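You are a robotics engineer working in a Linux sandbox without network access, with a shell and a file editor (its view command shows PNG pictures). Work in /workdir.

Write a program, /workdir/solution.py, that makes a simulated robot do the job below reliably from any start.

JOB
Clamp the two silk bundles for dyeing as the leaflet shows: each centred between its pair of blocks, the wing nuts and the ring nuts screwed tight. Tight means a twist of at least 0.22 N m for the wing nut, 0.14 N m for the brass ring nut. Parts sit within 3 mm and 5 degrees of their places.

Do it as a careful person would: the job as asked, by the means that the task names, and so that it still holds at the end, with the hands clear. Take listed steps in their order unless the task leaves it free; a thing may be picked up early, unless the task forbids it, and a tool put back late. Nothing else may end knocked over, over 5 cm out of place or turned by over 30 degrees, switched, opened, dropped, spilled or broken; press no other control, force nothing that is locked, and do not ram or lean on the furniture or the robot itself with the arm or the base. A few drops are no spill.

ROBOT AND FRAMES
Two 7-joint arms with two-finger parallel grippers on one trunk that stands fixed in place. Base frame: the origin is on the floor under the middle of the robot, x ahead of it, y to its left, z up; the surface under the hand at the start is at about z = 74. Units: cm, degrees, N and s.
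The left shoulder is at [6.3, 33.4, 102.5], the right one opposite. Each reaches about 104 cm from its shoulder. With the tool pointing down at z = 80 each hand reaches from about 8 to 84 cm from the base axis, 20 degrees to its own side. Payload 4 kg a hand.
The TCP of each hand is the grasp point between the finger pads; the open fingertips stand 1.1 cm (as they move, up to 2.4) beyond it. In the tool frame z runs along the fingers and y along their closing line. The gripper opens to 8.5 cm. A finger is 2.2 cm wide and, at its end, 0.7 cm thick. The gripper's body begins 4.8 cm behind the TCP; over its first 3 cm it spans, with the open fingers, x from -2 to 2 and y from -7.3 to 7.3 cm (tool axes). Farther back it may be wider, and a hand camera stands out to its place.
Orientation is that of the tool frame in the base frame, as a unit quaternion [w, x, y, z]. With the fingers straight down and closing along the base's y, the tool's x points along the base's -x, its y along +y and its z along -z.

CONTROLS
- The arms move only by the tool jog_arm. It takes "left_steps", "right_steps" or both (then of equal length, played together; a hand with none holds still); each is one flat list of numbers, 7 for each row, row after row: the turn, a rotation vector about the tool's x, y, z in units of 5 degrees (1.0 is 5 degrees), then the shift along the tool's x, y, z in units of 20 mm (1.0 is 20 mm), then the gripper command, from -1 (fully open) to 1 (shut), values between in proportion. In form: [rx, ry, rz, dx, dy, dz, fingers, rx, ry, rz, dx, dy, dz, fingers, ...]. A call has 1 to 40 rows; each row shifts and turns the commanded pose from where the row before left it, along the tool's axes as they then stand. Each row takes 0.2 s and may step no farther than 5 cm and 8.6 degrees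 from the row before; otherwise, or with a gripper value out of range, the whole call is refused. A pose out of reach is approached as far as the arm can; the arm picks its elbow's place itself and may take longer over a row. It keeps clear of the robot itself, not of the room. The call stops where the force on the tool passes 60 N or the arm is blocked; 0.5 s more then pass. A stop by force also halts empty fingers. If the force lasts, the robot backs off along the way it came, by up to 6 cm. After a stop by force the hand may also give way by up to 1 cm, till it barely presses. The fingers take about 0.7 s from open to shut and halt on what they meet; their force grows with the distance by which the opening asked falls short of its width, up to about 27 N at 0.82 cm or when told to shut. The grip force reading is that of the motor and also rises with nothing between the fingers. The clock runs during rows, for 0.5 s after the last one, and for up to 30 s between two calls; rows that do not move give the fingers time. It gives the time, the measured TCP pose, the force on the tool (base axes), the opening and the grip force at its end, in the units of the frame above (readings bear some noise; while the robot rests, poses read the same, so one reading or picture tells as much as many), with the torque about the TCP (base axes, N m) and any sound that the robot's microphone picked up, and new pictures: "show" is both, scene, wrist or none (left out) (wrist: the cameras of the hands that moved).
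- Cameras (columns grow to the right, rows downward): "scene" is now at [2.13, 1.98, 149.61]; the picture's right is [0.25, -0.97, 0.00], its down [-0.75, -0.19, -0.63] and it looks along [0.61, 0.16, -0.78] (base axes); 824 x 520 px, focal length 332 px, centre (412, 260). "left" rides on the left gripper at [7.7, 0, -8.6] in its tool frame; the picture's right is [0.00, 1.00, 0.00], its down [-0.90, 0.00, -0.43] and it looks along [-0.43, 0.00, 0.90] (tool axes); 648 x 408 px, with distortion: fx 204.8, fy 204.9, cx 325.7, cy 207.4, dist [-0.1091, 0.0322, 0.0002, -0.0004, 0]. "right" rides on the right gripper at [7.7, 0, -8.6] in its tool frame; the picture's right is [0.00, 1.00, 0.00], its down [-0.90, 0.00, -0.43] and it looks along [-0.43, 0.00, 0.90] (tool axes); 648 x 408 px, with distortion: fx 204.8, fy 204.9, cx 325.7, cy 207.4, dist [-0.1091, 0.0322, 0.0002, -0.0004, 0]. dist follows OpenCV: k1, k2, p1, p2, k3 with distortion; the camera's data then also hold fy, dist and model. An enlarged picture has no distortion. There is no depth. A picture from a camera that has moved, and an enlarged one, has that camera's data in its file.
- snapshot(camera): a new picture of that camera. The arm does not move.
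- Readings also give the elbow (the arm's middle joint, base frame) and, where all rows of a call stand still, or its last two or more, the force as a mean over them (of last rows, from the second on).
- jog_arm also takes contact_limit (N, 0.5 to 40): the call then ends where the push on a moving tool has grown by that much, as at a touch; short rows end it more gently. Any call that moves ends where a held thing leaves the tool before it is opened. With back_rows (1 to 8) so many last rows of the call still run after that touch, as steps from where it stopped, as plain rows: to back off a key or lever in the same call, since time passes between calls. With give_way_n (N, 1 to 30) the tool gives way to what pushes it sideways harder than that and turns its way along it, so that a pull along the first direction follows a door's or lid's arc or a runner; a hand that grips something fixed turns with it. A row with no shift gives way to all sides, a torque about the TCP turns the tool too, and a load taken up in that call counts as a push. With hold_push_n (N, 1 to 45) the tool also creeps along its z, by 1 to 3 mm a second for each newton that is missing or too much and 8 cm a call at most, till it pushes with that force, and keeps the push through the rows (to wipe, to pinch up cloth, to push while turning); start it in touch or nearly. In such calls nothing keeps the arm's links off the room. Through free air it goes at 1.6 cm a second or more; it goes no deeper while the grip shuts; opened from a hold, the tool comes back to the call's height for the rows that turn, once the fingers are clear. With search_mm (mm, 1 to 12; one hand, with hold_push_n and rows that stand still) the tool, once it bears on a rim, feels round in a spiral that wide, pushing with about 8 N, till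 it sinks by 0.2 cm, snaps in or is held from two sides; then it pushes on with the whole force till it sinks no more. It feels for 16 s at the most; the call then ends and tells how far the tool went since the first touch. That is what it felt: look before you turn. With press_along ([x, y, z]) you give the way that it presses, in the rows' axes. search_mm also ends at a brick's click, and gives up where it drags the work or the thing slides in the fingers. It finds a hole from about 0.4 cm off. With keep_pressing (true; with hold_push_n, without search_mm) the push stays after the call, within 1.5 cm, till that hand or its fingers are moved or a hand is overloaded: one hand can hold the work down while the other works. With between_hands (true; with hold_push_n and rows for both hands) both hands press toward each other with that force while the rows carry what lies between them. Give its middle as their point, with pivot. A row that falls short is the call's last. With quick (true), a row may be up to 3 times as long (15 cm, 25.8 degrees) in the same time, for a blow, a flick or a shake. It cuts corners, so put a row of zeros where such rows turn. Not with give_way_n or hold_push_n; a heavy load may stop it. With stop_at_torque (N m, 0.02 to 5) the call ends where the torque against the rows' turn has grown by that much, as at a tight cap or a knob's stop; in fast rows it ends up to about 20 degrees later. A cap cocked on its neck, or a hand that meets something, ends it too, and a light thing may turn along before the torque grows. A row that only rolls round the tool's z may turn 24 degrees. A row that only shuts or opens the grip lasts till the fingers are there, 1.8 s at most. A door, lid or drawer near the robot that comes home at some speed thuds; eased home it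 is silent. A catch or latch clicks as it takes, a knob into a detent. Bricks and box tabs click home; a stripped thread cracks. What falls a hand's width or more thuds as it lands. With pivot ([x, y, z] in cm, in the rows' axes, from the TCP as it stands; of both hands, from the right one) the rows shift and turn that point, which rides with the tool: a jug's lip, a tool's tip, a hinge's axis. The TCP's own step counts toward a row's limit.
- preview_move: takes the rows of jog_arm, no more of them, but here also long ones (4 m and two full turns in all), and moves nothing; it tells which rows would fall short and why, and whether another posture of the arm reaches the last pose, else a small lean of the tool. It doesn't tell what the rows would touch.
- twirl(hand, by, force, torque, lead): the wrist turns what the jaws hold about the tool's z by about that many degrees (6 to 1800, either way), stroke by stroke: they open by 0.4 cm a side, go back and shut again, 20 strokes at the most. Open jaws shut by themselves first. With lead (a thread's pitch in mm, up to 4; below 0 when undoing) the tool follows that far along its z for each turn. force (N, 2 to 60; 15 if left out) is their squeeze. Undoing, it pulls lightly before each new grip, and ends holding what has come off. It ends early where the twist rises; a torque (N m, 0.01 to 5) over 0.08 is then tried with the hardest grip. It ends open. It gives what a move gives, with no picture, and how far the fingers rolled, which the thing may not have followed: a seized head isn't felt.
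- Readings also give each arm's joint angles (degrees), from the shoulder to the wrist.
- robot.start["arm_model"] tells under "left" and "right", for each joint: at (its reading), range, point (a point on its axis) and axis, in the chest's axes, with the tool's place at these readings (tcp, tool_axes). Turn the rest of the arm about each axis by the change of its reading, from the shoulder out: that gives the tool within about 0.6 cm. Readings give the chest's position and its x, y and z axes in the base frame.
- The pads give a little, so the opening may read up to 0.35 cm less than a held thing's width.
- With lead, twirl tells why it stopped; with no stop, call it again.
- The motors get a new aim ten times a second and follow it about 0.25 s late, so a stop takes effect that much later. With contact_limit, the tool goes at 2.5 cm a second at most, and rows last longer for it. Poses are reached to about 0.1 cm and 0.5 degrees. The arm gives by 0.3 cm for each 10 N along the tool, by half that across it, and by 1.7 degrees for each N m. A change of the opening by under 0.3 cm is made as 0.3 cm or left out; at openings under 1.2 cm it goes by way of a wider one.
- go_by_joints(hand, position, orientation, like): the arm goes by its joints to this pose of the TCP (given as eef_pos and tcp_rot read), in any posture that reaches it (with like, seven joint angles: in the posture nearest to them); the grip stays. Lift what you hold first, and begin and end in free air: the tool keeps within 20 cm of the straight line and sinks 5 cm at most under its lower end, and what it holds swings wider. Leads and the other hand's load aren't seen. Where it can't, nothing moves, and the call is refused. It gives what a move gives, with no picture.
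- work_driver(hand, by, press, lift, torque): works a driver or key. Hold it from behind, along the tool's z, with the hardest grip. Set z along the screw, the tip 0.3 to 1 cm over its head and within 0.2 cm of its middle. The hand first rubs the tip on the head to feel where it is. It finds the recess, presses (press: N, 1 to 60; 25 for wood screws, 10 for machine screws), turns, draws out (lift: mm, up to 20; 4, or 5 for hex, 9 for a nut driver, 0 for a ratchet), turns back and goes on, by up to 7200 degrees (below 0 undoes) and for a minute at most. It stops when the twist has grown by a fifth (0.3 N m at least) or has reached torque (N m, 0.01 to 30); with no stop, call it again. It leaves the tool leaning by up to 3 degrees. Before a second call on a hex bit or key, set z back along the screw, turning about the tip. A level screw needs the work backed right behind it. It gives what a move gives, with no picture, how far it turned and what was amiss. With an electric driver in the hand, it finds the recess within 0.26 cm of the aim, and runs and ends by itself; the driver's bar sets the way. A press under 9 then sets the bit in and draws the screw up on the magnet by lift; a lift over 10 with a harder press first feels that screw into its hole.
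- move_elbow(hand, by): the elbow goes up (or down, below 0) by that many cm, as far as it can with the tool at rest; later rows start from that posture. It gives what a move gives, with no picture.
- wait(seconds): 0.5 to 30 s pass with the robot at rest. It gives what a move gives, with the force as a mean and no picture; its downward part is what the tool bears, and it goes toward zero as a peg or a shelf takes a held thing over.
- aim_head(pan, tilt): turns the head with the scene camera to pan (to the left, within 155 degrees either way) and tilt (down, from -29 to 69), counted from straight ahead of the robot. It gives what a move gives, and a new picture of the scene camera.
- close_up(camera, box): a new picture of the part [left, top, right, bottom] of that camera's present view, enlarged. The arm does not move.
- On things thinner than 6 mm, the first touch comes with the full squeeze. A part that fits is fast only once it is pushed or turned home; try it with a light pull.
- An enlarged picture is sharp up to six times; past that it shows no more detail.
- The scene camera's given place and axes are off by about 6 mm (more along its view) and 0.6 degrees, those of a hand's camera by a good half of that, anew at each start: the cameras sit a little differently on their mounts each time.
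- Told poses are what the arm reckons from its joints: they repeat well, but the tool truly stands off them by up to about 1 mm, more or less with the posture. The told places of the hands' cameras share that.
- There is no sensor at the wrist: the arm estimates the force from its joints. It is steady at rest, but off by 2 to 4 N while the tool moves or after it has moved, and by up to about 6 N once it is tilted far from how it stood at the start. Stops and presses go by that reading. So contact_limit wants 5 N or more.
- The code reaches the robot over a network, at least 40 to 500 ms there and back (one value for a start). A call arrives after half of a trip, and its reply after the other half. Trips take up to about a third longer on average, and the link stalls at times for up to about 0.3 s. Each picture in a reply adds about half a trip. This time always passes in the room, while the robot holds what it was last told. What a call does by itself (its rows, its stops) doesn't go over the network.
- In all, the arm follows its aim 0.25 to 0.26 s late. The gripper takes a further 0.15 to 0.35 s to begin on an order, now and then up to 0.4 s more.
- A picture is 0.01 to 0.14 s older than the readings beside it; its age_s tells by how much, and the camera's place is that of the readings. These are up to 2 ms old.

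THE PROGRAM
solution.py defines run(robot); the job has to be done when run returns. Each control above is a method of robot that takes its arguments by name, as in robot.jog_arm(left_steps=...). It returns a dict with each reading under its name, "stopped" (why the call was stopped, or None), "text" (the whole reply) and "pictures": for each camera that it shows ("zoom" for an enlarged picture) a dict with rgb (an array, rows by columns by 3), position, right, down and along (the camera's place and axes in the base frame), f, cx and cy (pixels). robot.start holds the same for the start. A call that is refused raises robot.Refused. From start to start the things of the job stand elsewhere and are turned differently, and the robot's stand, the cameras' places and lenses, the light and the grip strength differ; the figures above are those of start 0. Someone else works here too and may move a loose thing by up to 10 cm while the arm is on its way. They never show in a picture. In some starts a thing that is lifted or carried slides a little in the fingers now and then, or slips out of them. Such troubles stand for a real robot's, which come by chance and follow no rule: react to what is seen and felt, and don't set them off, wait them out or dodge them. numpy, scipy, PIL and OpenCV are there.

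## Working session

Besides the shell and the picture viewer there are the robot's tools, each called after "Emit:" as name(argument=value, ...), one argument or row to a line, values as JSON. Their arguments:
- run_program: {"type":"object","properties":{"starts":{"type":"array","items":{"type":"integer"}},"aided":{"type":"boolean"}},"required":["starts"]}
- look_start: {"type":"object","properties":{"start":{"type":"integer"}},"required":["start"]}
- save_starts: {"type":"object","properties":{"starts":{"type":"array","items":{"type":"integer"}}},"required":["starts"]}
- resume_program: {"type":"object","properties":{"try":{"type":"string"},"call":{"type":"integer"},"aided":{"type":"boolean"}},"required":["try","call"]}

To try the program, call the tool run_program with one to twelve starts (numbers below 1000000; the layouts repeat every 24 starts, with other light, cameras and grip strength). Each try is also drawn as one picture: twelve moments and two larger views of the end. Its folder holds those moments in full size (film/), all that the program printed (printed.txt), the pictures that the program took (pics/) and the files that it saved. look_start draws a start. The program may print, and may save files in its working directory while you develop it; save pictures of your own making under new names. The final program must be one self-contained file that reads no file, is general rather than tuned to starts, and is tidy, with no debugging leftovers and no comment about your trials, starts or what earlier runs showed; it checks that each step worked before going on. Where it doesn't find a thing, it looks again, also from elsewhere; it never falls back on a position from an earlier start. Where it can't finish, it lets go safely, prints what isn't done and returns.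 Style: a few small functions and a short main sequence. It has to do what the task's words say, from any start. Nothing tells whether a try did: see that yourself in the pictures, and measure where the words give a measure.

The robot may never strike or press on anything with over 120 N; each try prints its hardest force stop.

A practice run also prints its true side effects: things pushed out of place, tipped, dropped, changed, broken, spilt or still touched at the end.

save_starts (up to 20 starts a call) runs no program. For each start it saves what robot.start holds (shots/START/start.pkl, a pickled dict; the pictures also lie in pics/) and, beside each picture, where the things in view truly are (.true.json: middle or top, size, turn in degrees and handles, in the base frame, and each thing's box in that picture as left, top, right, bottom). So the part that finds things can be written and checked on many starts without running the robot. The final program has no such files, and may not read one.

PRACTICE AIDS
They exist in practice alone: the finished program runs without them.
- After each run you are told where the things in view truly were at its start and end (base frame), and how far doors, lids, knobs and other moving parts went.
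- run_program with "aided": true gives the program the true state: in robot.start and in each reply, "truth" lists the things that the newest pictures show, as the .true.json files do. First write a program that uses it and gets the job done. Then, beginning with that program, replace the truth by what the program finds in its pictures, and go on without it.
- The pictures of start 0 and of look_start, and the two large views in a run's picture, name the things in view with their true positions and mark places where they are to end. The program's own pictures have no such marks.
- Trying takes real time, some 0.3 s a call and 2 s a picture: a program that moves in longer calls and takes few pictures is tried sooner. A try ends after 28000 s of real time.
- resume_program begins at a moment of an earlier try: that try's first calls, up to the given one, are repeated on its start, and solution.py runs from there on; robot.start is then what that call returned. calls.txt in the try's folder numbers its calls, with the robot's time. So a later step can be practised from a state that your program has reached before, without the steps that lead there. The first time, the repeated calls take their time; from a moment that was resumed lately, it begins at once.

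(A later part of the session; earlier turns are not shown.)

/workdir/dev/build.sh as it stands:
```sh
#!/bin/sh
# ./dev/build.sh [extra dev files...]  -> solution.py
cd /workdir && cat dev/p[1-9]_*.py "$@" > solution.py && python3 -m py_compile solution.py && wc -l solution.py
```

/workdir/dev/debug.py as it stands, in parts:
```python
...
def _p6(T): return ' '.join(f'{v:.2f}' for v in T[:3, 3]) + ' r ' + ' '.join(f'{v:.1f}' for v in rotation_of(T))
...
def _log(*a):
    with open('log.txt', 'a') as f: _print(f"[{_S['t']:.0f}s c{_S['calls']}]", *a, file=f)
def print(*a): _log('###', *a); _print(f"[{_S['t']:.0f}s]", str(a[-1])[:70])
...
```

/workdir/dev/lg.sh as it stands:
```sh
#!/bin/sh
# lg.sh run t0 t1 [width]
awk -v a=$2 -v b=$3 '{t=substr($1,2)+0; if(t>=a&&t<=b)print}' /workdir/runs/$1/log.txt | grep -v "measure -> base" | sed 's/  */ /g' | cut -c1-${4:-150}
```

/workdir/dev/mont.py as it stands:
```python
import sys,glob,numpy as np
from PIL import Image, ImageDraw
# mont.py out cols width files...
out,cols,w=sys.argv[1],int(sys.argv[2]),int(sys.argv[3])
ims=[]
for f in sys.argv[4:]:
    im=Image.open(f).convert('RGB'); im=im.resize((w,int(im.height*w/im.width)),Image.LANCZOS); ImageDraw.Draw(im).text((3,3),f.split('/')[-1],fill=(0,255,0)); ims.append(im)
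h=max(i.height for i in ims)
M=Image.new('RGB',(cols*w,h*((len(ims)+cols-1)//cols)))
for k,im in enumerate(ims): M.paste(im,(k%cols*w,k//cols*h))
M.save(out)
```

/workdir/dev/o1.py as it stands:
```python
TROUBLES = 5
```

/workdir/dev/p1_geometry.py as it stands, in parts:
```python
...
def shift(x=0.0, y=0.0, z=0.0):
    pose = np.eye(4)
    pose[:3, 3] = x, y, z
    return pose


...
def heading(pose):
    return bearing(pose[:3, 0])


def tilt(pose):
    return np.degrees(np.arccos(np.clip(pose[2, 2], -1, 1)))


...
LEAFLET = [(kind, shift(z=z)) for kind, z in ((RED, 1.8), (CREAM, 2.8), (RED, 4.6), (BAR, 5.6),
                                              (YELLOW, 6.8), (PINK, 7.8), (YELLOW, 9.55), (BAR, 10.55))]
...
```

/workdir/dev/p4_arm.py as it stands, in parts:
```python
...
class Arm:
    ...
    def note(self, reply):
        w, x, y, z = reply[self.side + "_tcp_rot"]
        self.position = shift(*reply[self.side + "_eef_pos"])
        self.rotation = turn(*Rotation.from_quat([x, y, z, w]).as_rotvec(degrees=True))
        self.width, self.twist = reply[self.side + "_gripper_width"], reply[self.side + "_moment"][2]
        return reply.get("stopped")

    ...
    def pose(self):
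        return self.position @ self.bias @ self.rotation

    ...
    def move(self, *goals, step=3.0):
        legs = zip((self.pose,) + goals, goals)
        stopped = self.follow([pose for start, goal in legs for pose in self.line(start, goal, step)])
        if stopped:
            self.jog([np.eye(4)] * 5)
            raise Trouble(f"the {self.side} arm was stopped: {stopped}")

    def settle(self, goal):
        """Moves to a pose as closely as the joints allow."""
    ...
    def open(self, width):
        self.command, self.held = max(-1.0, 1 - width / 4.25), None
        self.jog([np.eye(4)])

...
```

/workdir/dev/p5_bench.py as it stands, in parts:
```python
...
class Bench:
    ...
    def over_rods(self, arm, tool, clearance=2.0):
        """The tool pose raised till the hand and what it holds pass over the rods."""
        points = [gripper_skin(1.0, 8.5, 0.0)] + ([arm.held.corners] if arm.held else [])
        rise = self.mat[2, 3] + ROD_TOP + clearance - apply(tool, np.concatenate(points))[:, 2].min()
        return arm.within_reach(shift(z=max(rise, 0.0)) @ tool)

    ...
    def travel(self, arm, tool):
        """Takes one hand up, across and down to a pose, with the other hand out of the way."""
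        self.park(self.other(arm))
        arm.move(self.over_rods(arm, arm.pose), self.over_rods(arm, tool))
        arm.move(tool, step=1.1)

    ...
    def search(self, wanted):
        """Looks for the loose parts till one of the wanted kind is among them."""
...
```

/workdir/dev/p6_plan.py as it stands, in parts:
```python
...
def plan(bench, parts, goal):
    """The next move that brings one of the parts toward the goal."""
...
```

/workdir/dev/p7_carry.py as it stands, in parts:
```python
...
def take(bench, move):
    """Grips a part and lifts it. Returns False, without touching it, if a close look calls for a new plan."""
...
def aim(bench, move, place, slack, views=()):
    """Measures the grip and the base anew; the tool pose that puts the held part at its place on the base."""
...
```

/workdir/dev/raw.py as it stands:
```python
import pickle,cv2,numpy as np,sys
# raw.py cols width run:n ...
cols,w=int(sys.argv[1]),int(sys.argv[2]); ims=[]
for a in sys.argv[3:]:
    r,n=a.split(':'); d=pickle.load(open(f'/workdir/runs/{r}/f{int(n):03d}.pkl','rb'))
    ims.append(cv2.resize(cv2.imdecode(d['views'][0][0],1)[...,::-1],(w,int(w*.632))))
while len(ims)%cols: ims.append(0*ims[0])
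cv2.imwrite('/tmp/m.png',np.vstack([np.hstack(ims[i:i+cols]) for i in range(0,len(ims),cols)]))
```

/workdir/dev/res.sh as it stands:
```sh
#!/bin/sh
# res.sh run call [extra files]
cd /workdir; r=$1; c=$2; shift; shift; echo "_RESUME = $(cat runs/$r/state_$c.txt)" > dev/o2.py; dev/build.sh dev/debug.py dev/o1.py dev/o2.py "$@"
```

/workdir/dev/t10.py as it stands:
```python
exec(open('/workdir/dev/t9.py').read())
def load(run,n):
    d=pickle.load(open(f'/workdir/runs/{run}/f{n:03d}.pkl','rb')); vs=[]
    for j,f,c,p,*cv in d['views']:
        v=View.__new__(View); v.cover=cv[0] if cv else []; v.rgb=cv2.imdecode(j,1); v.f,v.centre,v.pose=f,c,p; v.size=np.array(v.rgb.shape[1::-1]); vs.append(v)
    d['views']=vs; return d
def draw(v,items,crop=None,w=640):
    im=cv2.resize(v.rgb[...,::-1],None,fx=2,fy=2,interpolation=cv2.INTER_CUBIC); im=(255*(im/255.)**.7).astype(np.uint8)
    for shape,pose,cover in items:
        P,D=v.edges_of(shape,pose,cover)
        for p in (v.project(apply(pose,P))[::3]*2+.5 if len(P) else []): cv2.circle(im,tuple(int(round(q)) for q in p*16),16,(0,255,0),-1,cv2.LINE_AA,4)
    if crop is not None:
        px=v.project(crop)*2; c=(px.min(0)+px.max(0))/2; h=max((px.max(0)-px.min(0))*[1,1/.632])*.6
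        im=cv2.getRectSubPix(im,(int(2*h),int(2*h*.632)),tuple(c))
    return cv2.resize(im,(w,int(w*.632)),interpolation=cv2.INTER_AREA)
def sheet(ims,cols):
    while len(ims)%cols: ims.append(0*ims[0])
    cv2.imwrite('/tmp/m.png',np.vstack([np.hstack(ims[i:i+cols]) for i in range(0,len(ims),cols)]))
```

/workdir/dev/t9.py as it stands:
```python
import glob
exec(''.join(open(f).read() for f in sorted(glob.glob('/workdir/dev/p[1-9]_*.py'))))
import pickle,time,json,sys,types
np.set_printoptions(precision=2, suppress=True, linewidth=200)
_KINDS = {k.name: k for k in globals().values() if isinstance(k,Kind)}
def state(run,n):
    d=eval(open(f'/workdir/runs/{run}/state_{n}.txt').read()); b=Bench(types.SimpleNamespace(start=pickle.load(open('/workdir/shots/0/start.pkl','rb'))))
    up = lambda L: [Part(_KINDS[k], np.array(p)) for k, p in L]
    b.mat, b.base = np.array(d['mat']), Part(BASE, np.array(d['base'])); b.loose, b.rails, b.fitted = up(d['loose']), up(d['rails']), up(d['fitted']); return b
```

View /tmp/m.png

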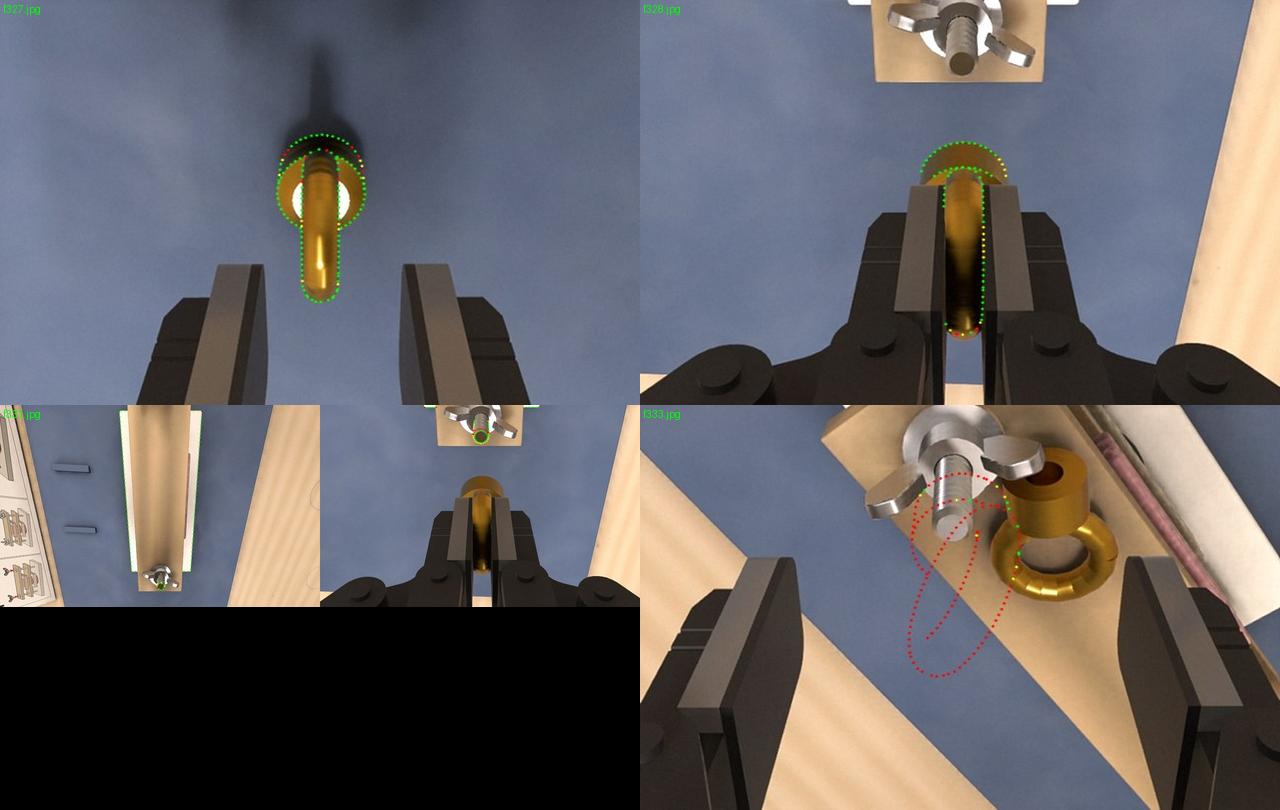

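```bash
cd /workdir; cat > dev/t11.py <<'EOF'
import re,glob,sys,numpy as np
np.set_printoptions(precision=2,suppress=True)
def P(l):
    m=re.search(r's=(\S+) at \[(.*?)\] y(\S+) t(\S+) d (.*) r (.*)',l); return dict(s=float(m[1]),p=np.array(m[2].split(),float),y=float(m[3]),d=np.array(m[5].split(),float),r=np.array(m[6].split(),float))
for f in sorted(glob.glob(f'/workdir/runs/{sys.argv[1]}*/log.txt')):
    L=open(f).read().split('\n')
    for i,l in enumerate(L):
        if re.search(f'take {sys.argv[2]}',l) and 'RELAY' not in l:
            j=next((k for k in range(i,min(i+6,len(L))) if 'take -> True' in L[k]),None)
            if j is None: continue
            t=P(L[i+1]); h=[P(x) for x in L[j+1:j+3]]; 
            bs=[P(x) for x in L[j:j+12] if ' base s=' in x]
            jog=[x for x in L[j:j+10] if ' jog ' in x]; rg=[x for x in L[j:j+18] if 'regrip' in x]
            print(f[-11:-8],l.split()[5 if 'nut' in l else 4][0],'takez-basez %.2f'%(t['p'][2]-bs[0]['p'][2]),'held',h[0]['d'],h[1]['d'][[0,2]],'F',re.search(r'F (\[.*?\])',jog[-1])[1] if jog else '','basemove',bs[1]['p']-bs[0]['p'],'%.1f'%(bs[1]['y']-bs[0]['y']), rg[0].split()[6] if rg else '')
EOF
python3 dev/t11.py 021 ring; python3 dev/t11.py 021 wing;  python3 dev/t11.py 021 washer
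```

```text
241 r takez-basez 0.21 held [-0.01  0.01 -0.02] [-0.04 -0.07] F [-1.9, -0.4, 5.5] basemove [-0.02  0.    0.04] -0.1 0.674
241 r takez-basez 0.23 held [ 0.07  0.01 -0.02] [ 0.01 -0.12] F [0.1, 3.7, 5.0] basemove [0.01 0.03 0.08] -0.1 0.951
243 r takez-basez 0.16 held [-0.05 -0.02 -0.03] [-0.23 -0.36] F [-0.5, -2.2, 3.5] basemove [-0.05  0.   -0.02] 0.0 0.632
243 l takez-basez 0.17 held [-0.08  0.02 -0.15] [-0.03 -0.08] F [-2.4, 0.7, 7.1] basemove [ 0.02 -0.04  0.  ] 0.1 0.705
244 r takez-basez 0.18 held [-0.11 -0.02 -0.08] [-0.32 -0.44] F [-1.9, -2.1, 4.1] basemove [ 0.04 -0.02  0.  ] 0.2 0.695
244 l takez-basez 0.28 held [ 0.03  0.01 -0.1 ] [ 0.01 -0.13] F [-1.5, 1.6, 6.5] basemove [-0.02  0.09  0.01] 0.0 0.933
246 r takez-basez 0.24 held [-0.03 -0.01 -0.07] [-0.25 -0.45] F [-1.1, 1.8, 4.1] basemove [ 0.   -0.02 -0.01] 0.2 0.639
246 l takez-basez 0.16 held [-0.12 -0.01 -0.1 ] [-0.12 -0.1 ] F [-2.2, 1.3, 6.2] basemove [0.04 0.11 0.  ] 0.0 0.729
249 l takez-basez 0.25 held [-0.03  0.01 -0.03] [-0.02 -0.03] F [-3.5, -2.1, 7.4] basemove [-0.01 -0.01  0.14] 0.0 0.614
249 l takez-basez 0.20 held [0.01 0.   0.05] [-0.01  0.02] F [-4.6, 1.2, 6.0] basemove [-0.01  0.06  0.03] 0.2 0.859
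251 r takez-basez 0.24 held [ 0.58  0.06 -0.06] [ 0.35 -1.6 ] F [-5.3, -1.7, 6.7] basemove [ 0.02 -0.04  0.05] 0.0 0.684
251 l takez-basez 0.28 held [-0.09  0.01 -0.2 ] [-0.09 -0.21] F [1.1, 0.4, 4.6] basemove [-0.01 -0.04  0.03] 0.0 0.761
253 l takez-basez 0.16 held [ 0.05 -0.    0.08] [0.04 0.08] F [-0.4, -0.9, 5.1] basemove [-0.06  0.09  0.11] 0.1 0.706
253 l takez-basez 0.09 held [-0.14  0.02 -0.15] [-0.19 -0.23] F [-3.1, -0.8, 4.3] basemove [-0.26  0.37 -0.1 ] -2.0 
255 r takez-basez 0.17 held [-0.02  0.   -0.02] [-0.05 -0.05] F [-2.4, -2.8, 4.3] basemove [ 0.01 -0.02  0.03] -0.1 0.671
255 r takez-basez 0.24 held [-0.06 -0.   -0.13] [-0.07 -0.15] F [1.1, 4.4, 4.3] basemove [ 0.   -0.04 -0.02] 0.1 0.805
241 l takez-basez 0.02 held [0.   0.   0.11] [-0.02  0.08] F [-0.2, 1.6, 5.9] basemove [-0.03 -0.05  0.01] 0.1 0.621
241 l takez-basez -0.05 held [0.   0.   0.06] [-0.05 -0.01] F [-1.0, 2.3, 4.3] basemove [0.02 0.01 0.04] -0.1 0.626
243 r takez-basez 0.04 held [ 0.06  0.01 -0.02] [ 0.07 -0.01] F [-1.9, -3.7, 2.6] basemove [0.01 0.03 0.  ] 0.1 0.575
243 l takez-basez 0.08 held [-0.02  0.01  0.01] [-0.06 -0.04] F [-1.0, -0.4, 6.4] basemove [ 0.02 -0.07  0.08] -0.1 0.628
244 r takez-basez 0.05 held [-0.    0.   -0.03] [-0.02 -0.04] F [-3.5, -0.8, 7.4] basemove [0.04 0.   0.  ] 0.1 0.576
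244 l takez-basez 0.09 held [-0.06 -0.   -0.03] [-0.08 -0.06] F [-0.9, 0.7, 6.0] basemove [-0.03  0.07  0.05] 0.0 0.627
246 r takez-basez 0.06 held [ 0.03 -0.    0.09] [0.01 0.06] F [-2.6, 1.1, 5.0] basemove [-0.02 -0.02  0.  ] -0.2 0.580
246 l takez-basez 0.03 held [0.05 0.   0.03] [ 0.02 -0.01] F [-2.4, 0.9, 6.0] basemove [0.02 0.01 0.03] 0.0 0.619
249 l takez-basez 0.13 held [-0.  0. -0.] [-0.02 -0.03] F [-4.2, 0.9, 4.8] basemove [0.03 0.02 0.09] 0.2 0.620
249 l takez-basez 0.09 held [ 0.03 -0.    0.05] [0.02 0.02] F [-1.6, 2.5, 7.1] basemove [0.01 0.03 0.03] 0.0 0.619
250 l takez-basez 0.00 held [-0.05 -0.    0.01] [-0.04  0.02] F [-4.1, 6.1, 5.3] basemove [ 0.   -0.09 -0.05] 0.0 0.619
251 r takez-basez 0.06 held [-0.02 -0.01  0.02] [-0.04 -0.01] F [-3.3, 0.3, 4.2] basemove [-0.01 -0.02  0.02] 0.2 0.582
251 l takez-basez 0.07 held [-0.01  0.   -0.06] [-0.03 -0.08] F [-2.1, 1.9, 5.3] basemove [ 0.01 -0.01  0.09] -0.1 0.635
253 l takez-basez 0.14 held [-0.09  0.01 -0.07] [-0.1  -0.08] F [-2.1, 1.5, 5.7] basemove [-0.05  0.08  0.08] 0.0 0.619
253 l takez-basez 0.11 held [-0.04 -0.   -0.04] [-0.07 -0.09] F [-4.2, 0.5, 5.0] basemove [-0.05  0.09  0.05] 0.1 0.634
255 l takez-basez 0.08 held [-0.01 -0.   -0.04] [-0.02 -0.06] F [-3.6, 5.5, 5.2] basemove [-0.02 -0.04  0.06] 0.3 0.606
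255 l takez-basez 0.03 held [ 0.01 -0.01 -0.  ] [-0.   -0.02] F [-3.8, 3.8, 5.8] basemove [0.05 0.05 0.02] -0.1 0.623
241 l takez-basez 0.86 held [ 0.01  0.   -0.02] [-0.   -0.04] F  basemove [0.02 0.03 0.  ] 0.0 
241 r takez-basez 0.83 held [ 0.02 -0.    0.06] [0.02 0.06] F  basemove [ 0.01 -0.03  0.04] 0.0 
243 l takez-basez 0.80 held [0.02 0.   0.08] [0.01 0.07] F  basemove [0.04 0.   0.03] 0.0 
243 r takez-basez 0.69 held [0.04 0.   0.03] [0.03 0.01] F  basemove [ 0.  -0.2 -0.1] 0.1 
244 l takez-basez 0.76 held [-0.01  0.   -0.  ] [-0.02 -0.03] F  basemove [ 0.    0.02 -0.01] 0.0 
244 l takez-basez 0.76 held [-0.01  0.    0.16] [-0.01  0.14] F  basemove [0.02 0.04 0.01] 0.0 
246 l takez-basez 0.82 held [ 0.02  0.   -0.04] [ 0.   -0.09] F  basemove [0.   0.02 0.02] 0.0 
246 r takez-basez 0.63 held [0.06 0.01 0.17] [0.05 0.15] F  basemove [-0.01  0.02  0.  ] 0.1 
249 l takez-basez 0.84 held [-0.01  0.    0.08] [-0.03  0.04] F  basemove [0.   0.   0.02] 0.0 
249 l takez-basez 0.81 held [0.06 0.   0.03] [ 0.03 -0.02] F  basemove [-0.04  0.01  0.02] 0.1 
250 l takez-basez 0.81 held [0.08 0.   0.2 ] [0.06 0.17] F  basemove [0.01 0.01 0.04] -0.1 
250 l takez-basez 0.78 held [-0.05 -0.   -0.03] [-0.02  0.12] F  basemove [0.03 0.01 0.04] 0.1 
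251 l takez-basez 0.83 held [0.03 0.01 0.11] [0.01 0.05] F  basemove [ 0.   -0.02  0.03] 0.1 
251 l takez-basez 0.75 held [ 0.03 -0.    0.02] [ 0.02 -0.01] F  basemove [0.   0.   0.01] 0.1 
253 l takez-basez 0.76 held [-0.07  0.    0.07] [-0.08  0.04] F  basemove [0.   0.   0.01] 0.1 
253 l takez-basez 0.79 held [-0.03  0.    0.06] [-0.04  0.04] F  basemove [0.   0.   0.01] 0.0 
255 l takez-basez 0.85 held [-0.02 -0.    0.12] [-0.03  0.11] F  basemove [-0.05  0.01  0.03] 0.2 
255 r takez-basez 0.86 held [ 0.01 -0.    0.09] [0.01 0.08] F  basemove [-0.01  0.01  0.04] 0.0 
```

```bash
cd /workdir; cat > dev/e10.py <<'EOF'
_LAST = 0
def _AFTER(b):
    kind, place = LEAFLET[12]
    goal = b.base.pose @ shift(z=kind.let_go) @ place
    m = plan(b, [p for p in b.loose if p.kind is kind], goal)
    assert take(b, m)
    arm, place = m.arm, inv(b.base.pose) @ m.goal
    tool = m.goal @ m.grasp
    def re():
        b.travel(arm, b.over_rods(arm, tool @ shift(-1.5), 2.5))
        return aim(b, m, place, 1.0)
    tool = re()
    for off in [(0, 0), (.15, 0), (-.15, 0), (0, .15), (0, -.15), (.3, 0), (-.3, 0), (0, .3), (0, -.3)]:
        t = tool @ shift(*off)
        arm.settle(shift(z=0.6) @ t)
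        arm.jog([np.eye(4)] * 8, hold_push_n=5)
        _log('PUSH', off, _p6(inv(tool) @ arm.pose))
        arm.move(shift(z=0.8) @ arm.pose, step=0.3)
    for off in [(0, 0), (.3, 0), (-.3, .2), (0, -.45)]:
        tool = re(); t = tool @ shift(*off)
        arm.move(b.over_rods(arm, t)); arm.settle(shift(z=0.6) @ t)
        r = b.robot.jog_arm(**{arm.side + '_steps': [0, 0, 0, 0, 0, 0, 1.0] * 4}, hold_push_n=6, search_mm=5); arm.note(r)
        _log('SEARCH', off, _p6(inv(tool) @ arm.pose), r['text'][-700:].replace('\n', ' | '))
        arm.move(shift(z=1.0) @ arm.pose, step=0.3)
    re()
EOF
dev/res.sh 021_start244 680 dev/e10.py
```

```text
1435 solution.py
```

Emit:
resume_program(
  try="runs/021_start244",
  call=680,
)

```text
start 244: the program crashed; ended at 1240 s after 76 calls; force stops 0; side effects: clamp eye0 is still touched; picture: runs/023_start244/film.png
truly, at the start (base frame, cm): clamp base middle [64.5, 6.5, 82.7], turned -90.0 degrees; red round block middle [77.5, -11.0, 75.4], turned 90.0 degrees; red round block middle [69.7, -19.3, 75.4], turned -148.0 degrees; cream silk bundle middle [57.5, 24.0, 75.8], turned 93.0 degrees; clamp bar middle [77.5, 29.0, 75.5], turned 90.0 degrees; yellow square block middle [77.5, -21.0, 75.4], turned 90.0 degrees; yellow square block middle [68.0, -11.0, 75.4], turned 90.0 degrees; pink silk bundle middle [57.5, 35.2, 75.8], turned 88.0 degrees; clamp bar middle [68.0, 29.0, 75.5], turned 90.0 degrees; steel washer middle [77.5, 10.5, 75.8], turned 90.0 degrees; steel washer middle [77.5, 2.5, 75.8], turned 90.0 degrees; wing nut middle [62.1, -11.9, 75.8], turned 137.0 degrees; brass ring nut middle [61.9, -19.6, 77.0], turned -164.0 degrees; wing nut middle [55.5, -10.5, 75.8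], turned 90.0 degrees; brass ring nut middle [55.5, -20.5, 77.0], turned 90.0 degrees; blue work board middle [67.0, 6.5, 74.8], turned -90.0 degrees
truly, at the end (base frame, cm): clamp base middle [64.2, 2.4, 84.3], turned -81.0 degrees; red round block middle [64.2, 2.0, 81.7], turned -64.0 degrees; cream silk bundle middle [64.2, 1.7, 80.3], turned 98.0 degrees; clamp bar middle [64.1, 2.9, 87.7], turned 98.0 degrees; yellow square block middle [64.1, 2.9, 86.6], turned -171.0 degrees; pink silk bundle middle [64.2, 2.7, 85.2], turned -81.0 degrees; clamp bar middle [64.2, 2.2, 82.8], turned 99.0 degrees; steel washer middle [65.2, -4.2, 89.7], turned 53.0 degrees; steel washer middle [63.0, 10.4, 87.1], turned 97.0 degrees; wing nut middle [65.2, -4.0, 90.8], turned -56.0 degrees; brass ring nut middle [65.1, -3.2, 95.2], turned -89.0 degrees; wing nut middle [63.0, 10.6, 88.2], turned 89.0 degrees; brass ring nut middle [55.5, -20.5, 77.0], turned 90.0 degrees; blue work board middle [67.0, 6.5, 74.8], turned -90.0 degrees; clamp leaflet middle [94.0, 6.5, 87.3], turned -90.0 degrees
[1128s] The clamp is built and tight.
Traceback (most recent call last):
  File "solution.py", line 1407, in run
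    if _AFTER: _AFTER(_S['bench'])
               ~~~~~~^^^^^^^^^^^^^
  File "solution.py", line 1430, in _AFTER
    tool = re(); t = tool @ shift(*off)
  File "solution.py", line 1421, in re
    return aim(b, m, place, 1.0)
  File "solution.py", line 972, in aim
    bench.measure_base(arm, slack, [view] if small else views)
    ~~~~~~~~~~~~~~~~~~^^^^^^^^^^^^^^^^^^^^^^^^^^^^^^^^^^^^^^^^
  File "solution.py", line 738, in measure_base
    raise Trouble("the base is not where it was")
<run_path>.Trouble: the base is not where it was
```

```bash
cd /workdir; grep "PUSH\|SEARCH\|base s=\|>>\| jog" runs/023_start244/log.txt | sed 's/ j \[.*//; s/\(SEARCH.\{60\}\).*/\1/' | cut -c1-330
```

```text
[1152s c21]   fit5 base s=0.50 at [64.88  6.23 74.85] y91.6 t0.2 d 0.00 -0.02 0.02 r 0.0 0.2 0.0
[1161s c27]    jog r [65.11, -1.15, 94.71] F [-1.8, -5.5, 4.8] Mz 0.0 w 0.68
[1161s c27] PUSH (0, 0) -0.03 0.01 -0.10 r -0.1 0.0 0.2
[1166s c31]    jog r [65.17, -0.95, 94.86] F [-1.1, -0.8, 5.1] Mz -0.05 w 0.68
[1166s c31] PUSH (0.15, 0) 0.16 0.08 -0.25 r -0.1 0.3 0.3
[1176s c38]    jog r [65.03, -1.25, 94.7] F [-4.2, -2.8, 4.6] Mz 0.03 w 0.68
[1176s c38] PUSH (-0.15, 0) -0.13 -0.07 -0.09 r 0.2 -0.1 -0.1
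[1181s c41]    jog r [65.23, -1.13, 94.85] F [-1.2, -2.4, 4.8] Mz -0.1 w 0.68
[1181s c41] PUSH (0, 0.15) -0.02 0.13 -0.24 r -0.1 -0.0 -0.0
[1185s c44]    jog r [64.99, -1.18, 94.84] F [0.4, -0.1, 4.9] Mz -0.04 w 0.68
[1185s c44] PUSH (0, -0.15) -0.06 -0.11 -0.23 r -0.1 -0.3 0.4
[1193s c51]    jog r [65.06, -0.79, 94.85] F [-1.0, -3.1, 5.3] Mz -0.07 w 0.68
[1193s c51] PUSH (0.3, 0) 0.33 -0.03 -0.24 r 0.4 -0.1 0.4
[1198s c55]    jog r [65.13, -1.52, 94.71] F [-0.3, -2.8, 4.3] Mz 0.0 w 0.68
[1198s c55] PUSH (-0.3, 0) -0.41 0.02 -0.10 r -0.1 -0.0 -0.0
[1204s c59]    jog r [65.36, -1.12, 94.87] F [0.5, -0.8, 3.8] Mz 0.03 w 0.68
[1204s c59] PUSH (0, 0.3) -0.01 0.26 -0.26 r -0.1 0.0 -0.0
[1209s c62]    jog r [64.79, -1.1, 94.87] F [-3.6, -1.8, 5.3] Mz -0.06 w 0.68
[1209s c62] PUSH (0, -0.3) 0.02 -0.31 -0.26 r 0.3 -0.0 -0.0
[1212s c67]   fit9 base s=0.49 at [64.91  5.86 74.87] y91.5 t0.2 d -0.37 -0.02 0.01 r -0.1 0.2 -0.1
[1235s c71]    jog r [64.48, -2.05, 94.67] F [0.2, -0.1, 5.7] Mz -0.04 w 0.68
[1235s c71]    >> ['the right tool went since the first touch: [-0.57, -0.52, -0.04]']
[1235s c71] SEARCH (0, 0) -0.49 -0.60 -0.04 r 0.2 -0.1 1.4 left_joint angles: 
[1238s c76]   fit13 base s=0.18 at [63.88  4.95 74.94] y96.0 t0.3 d -0.89 1.04 0.07 r -0.3 -0.1 4.5
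```

```bash
cd /workdir; grep -o "fit[0-9]* base.*" runs/021_start250/log.txt | tail -2 | cut -c1-60; python3 dev/raw.py 2 640 021_start250:100 021_start250:95 021_start250:105 021_start250:166; cat > /tmp/t.py <<'EOF'
exec(open('/workdir/dev/t10.py').read())
import os
n=max(int(f[6:-4]) for f in os.listdir('/workdir/runs/021_start250') if f.startswith('state'))
b=state('021_start250',n)
for p in b.loose: print(p.kind.name,p.pose[:3,3],heading(p.pose),tilt(p.pose))
print(b.mat[:3,3],b.base.pose[:3,3])
EOF
python3 /tmp/t.py
```

```text
fit160 base s=0.49 at [64.31  6.11 74.95] y89.5 t0.5 d 0.00 
fit166 base s=0.46 at [64.39  6.11 74.96] y89.9 t0.5 d 0.06 
ring nut [ 61.07 -20.71  74.93] 90.57890169098843 0.0
ring nut [ 55.58 -20.73  74.93] 89.31871522602066 0.0
wing nut [61.61 -2.86 74.92] 141.01533548842 0.0
[66.61  6.43 74.93] [64.39  6.11 74.96]
```

View /tmp/m.png

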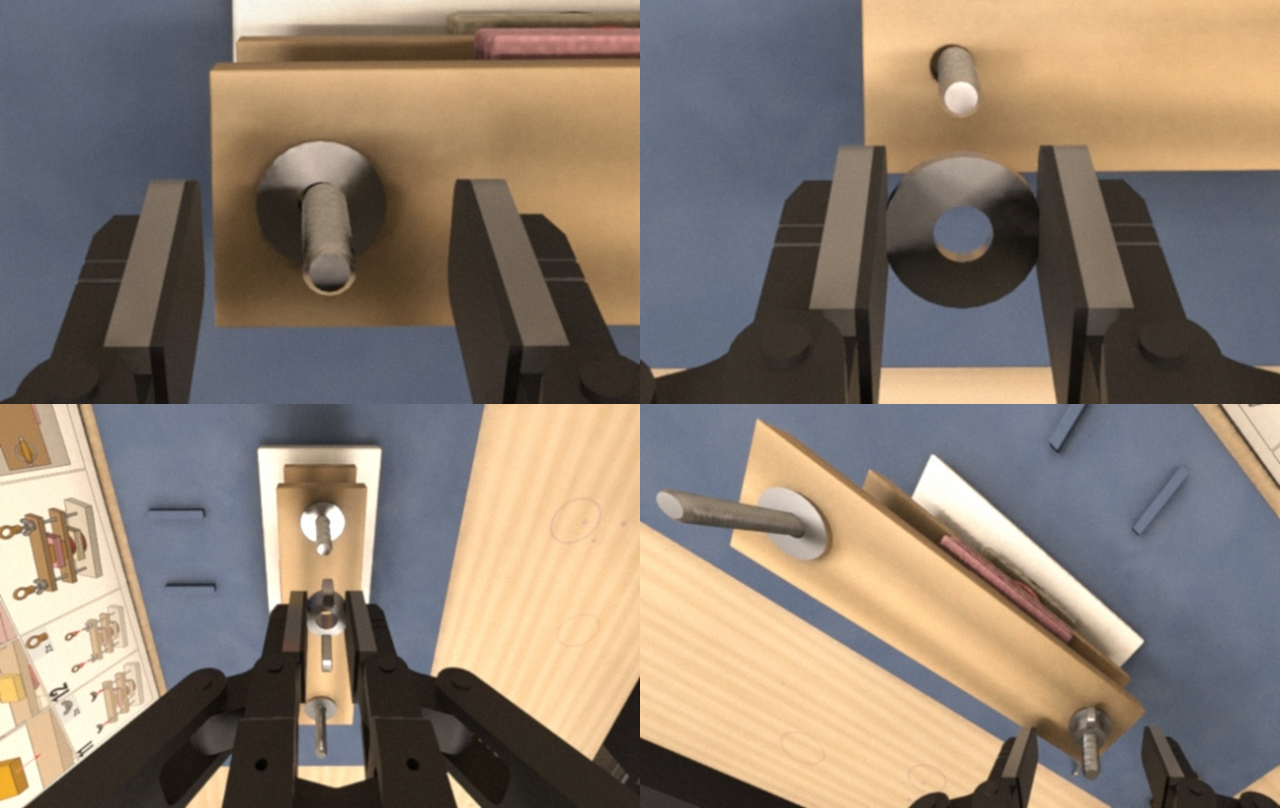

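```bash
cd /workdir; for s in 241 244 246 249; do echo -n "$s: "; grep "regrip -> 1[23]" runs/021_start$s/log.txt | awk '{if($5!=p) printf "| n%s ",$5; p=$5; printf "%.2f ",$7}'; echo; done; dev/lg.sh 021_start244 1545 1640 | grep "base s" | cut -c1-100; ls runs/021_start250/pics | head -12 | tr '\n' ' '; cat runs/021_start250/pics/$(ls runs/021_start250/pics | grep json | sed -n 8p); python3 dev/mont.py /tmp/m.png 1 1280 $(dev/lg.sh 021_start244 1545 1640 | grep "base s" | grep -o "fit[0-9]*" | sed -n '2p' | sed 's/fit/runs\/021_start244\/f/; s/$/.jpg/') $(dev/lg.sh 021_start244 1200 1240 | grep "base s" | grep -o "fit[0-9]*" | sed -n '2p' | sed 's/fit/runs\/021_start244\/f/; s/$/.jpg/')
```

```text
241: | n12 0.67 0.59 0.49 0.47 0.47 0.39 0.26 0.25 0.12 0.13 0.08 -0.04 0.04 | n13 0.95 0.77 0.75 0.67 0.66 0.56 0.46 0.44 0.38 0.31 0.30 0.18 0.18 
244: | n12 0.69 0.60 0.56 0.48 0.39 0.34 0.28 0.22 0.22 0.11 0.11 -0.03 -0.03 | n13 0.93 0.84 0.80 0.72 0.67 0.64 0.57 0.51 0.43 0.36 0.34 0.19 0.24 
246: | n12 0.64 0.61 0.50 0.44 0.41 0.36 0.29 0.16 0.16 0.01 -0.02 -0.06 -0.13 | n13 0.73 0.68 0.63 0.57 0.51 0.45 0.37 0.38 0.22 0.28 0.32 0.24 0.18 
249: | n12 0.61 0.60 0.50 0.46 0.29 0.29 0.20 0.33 0.27 0.28 0.12 0.08 0.02 | n13 0.86 0.78 0.74 0.70 0.59 0.61 0.53 0.41 0.41 0.36 0.30 0.12 0.16 
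[1574s c957] fit338 base s=0.49 at [65.23 6.2 74.77] y92.7 t0.1 d -0.16 0.11 -0.10 r 0.1 -0.0 0.0
[1593s c970] fit339 base s=0.65 at [65.21 6.29 74.78] y92.7 t0.2 d 0.06 0.07 0.00 r 0.2 0.1 -0.0
[1611s c977] fit345 base s=0.66 at [65.21 6.3 74.78] y92.6 t0.2 d 0.00 0.00 0.00 r 0.2 0.1 -0.1
[1630s c984] fit351 base s=0.63 at [65.25 6.3 74.8 ] y92.5 t0.2 d 0.03 -0.03 0.02 r 0.1 0.1 -0.0
000_left.json 000_left.png 000_right.json 000_right.png 000_scene.json 000_scene.png 006_zoom.json 006_zoom.png 008_zoom.json 008_zoom.png 009_scene.json 009_scene.png {"position": [59.6, 7.11, 106.55], "right": [-0.0048, -1.0, 0.003], "down": [-1.0, 0.0048, 0.0008], "along": [-0.0008, -0.003, -1.0], "f": 494.8, "cx": 310.4, "cy": 285.3, "age_s": 0.029}
```

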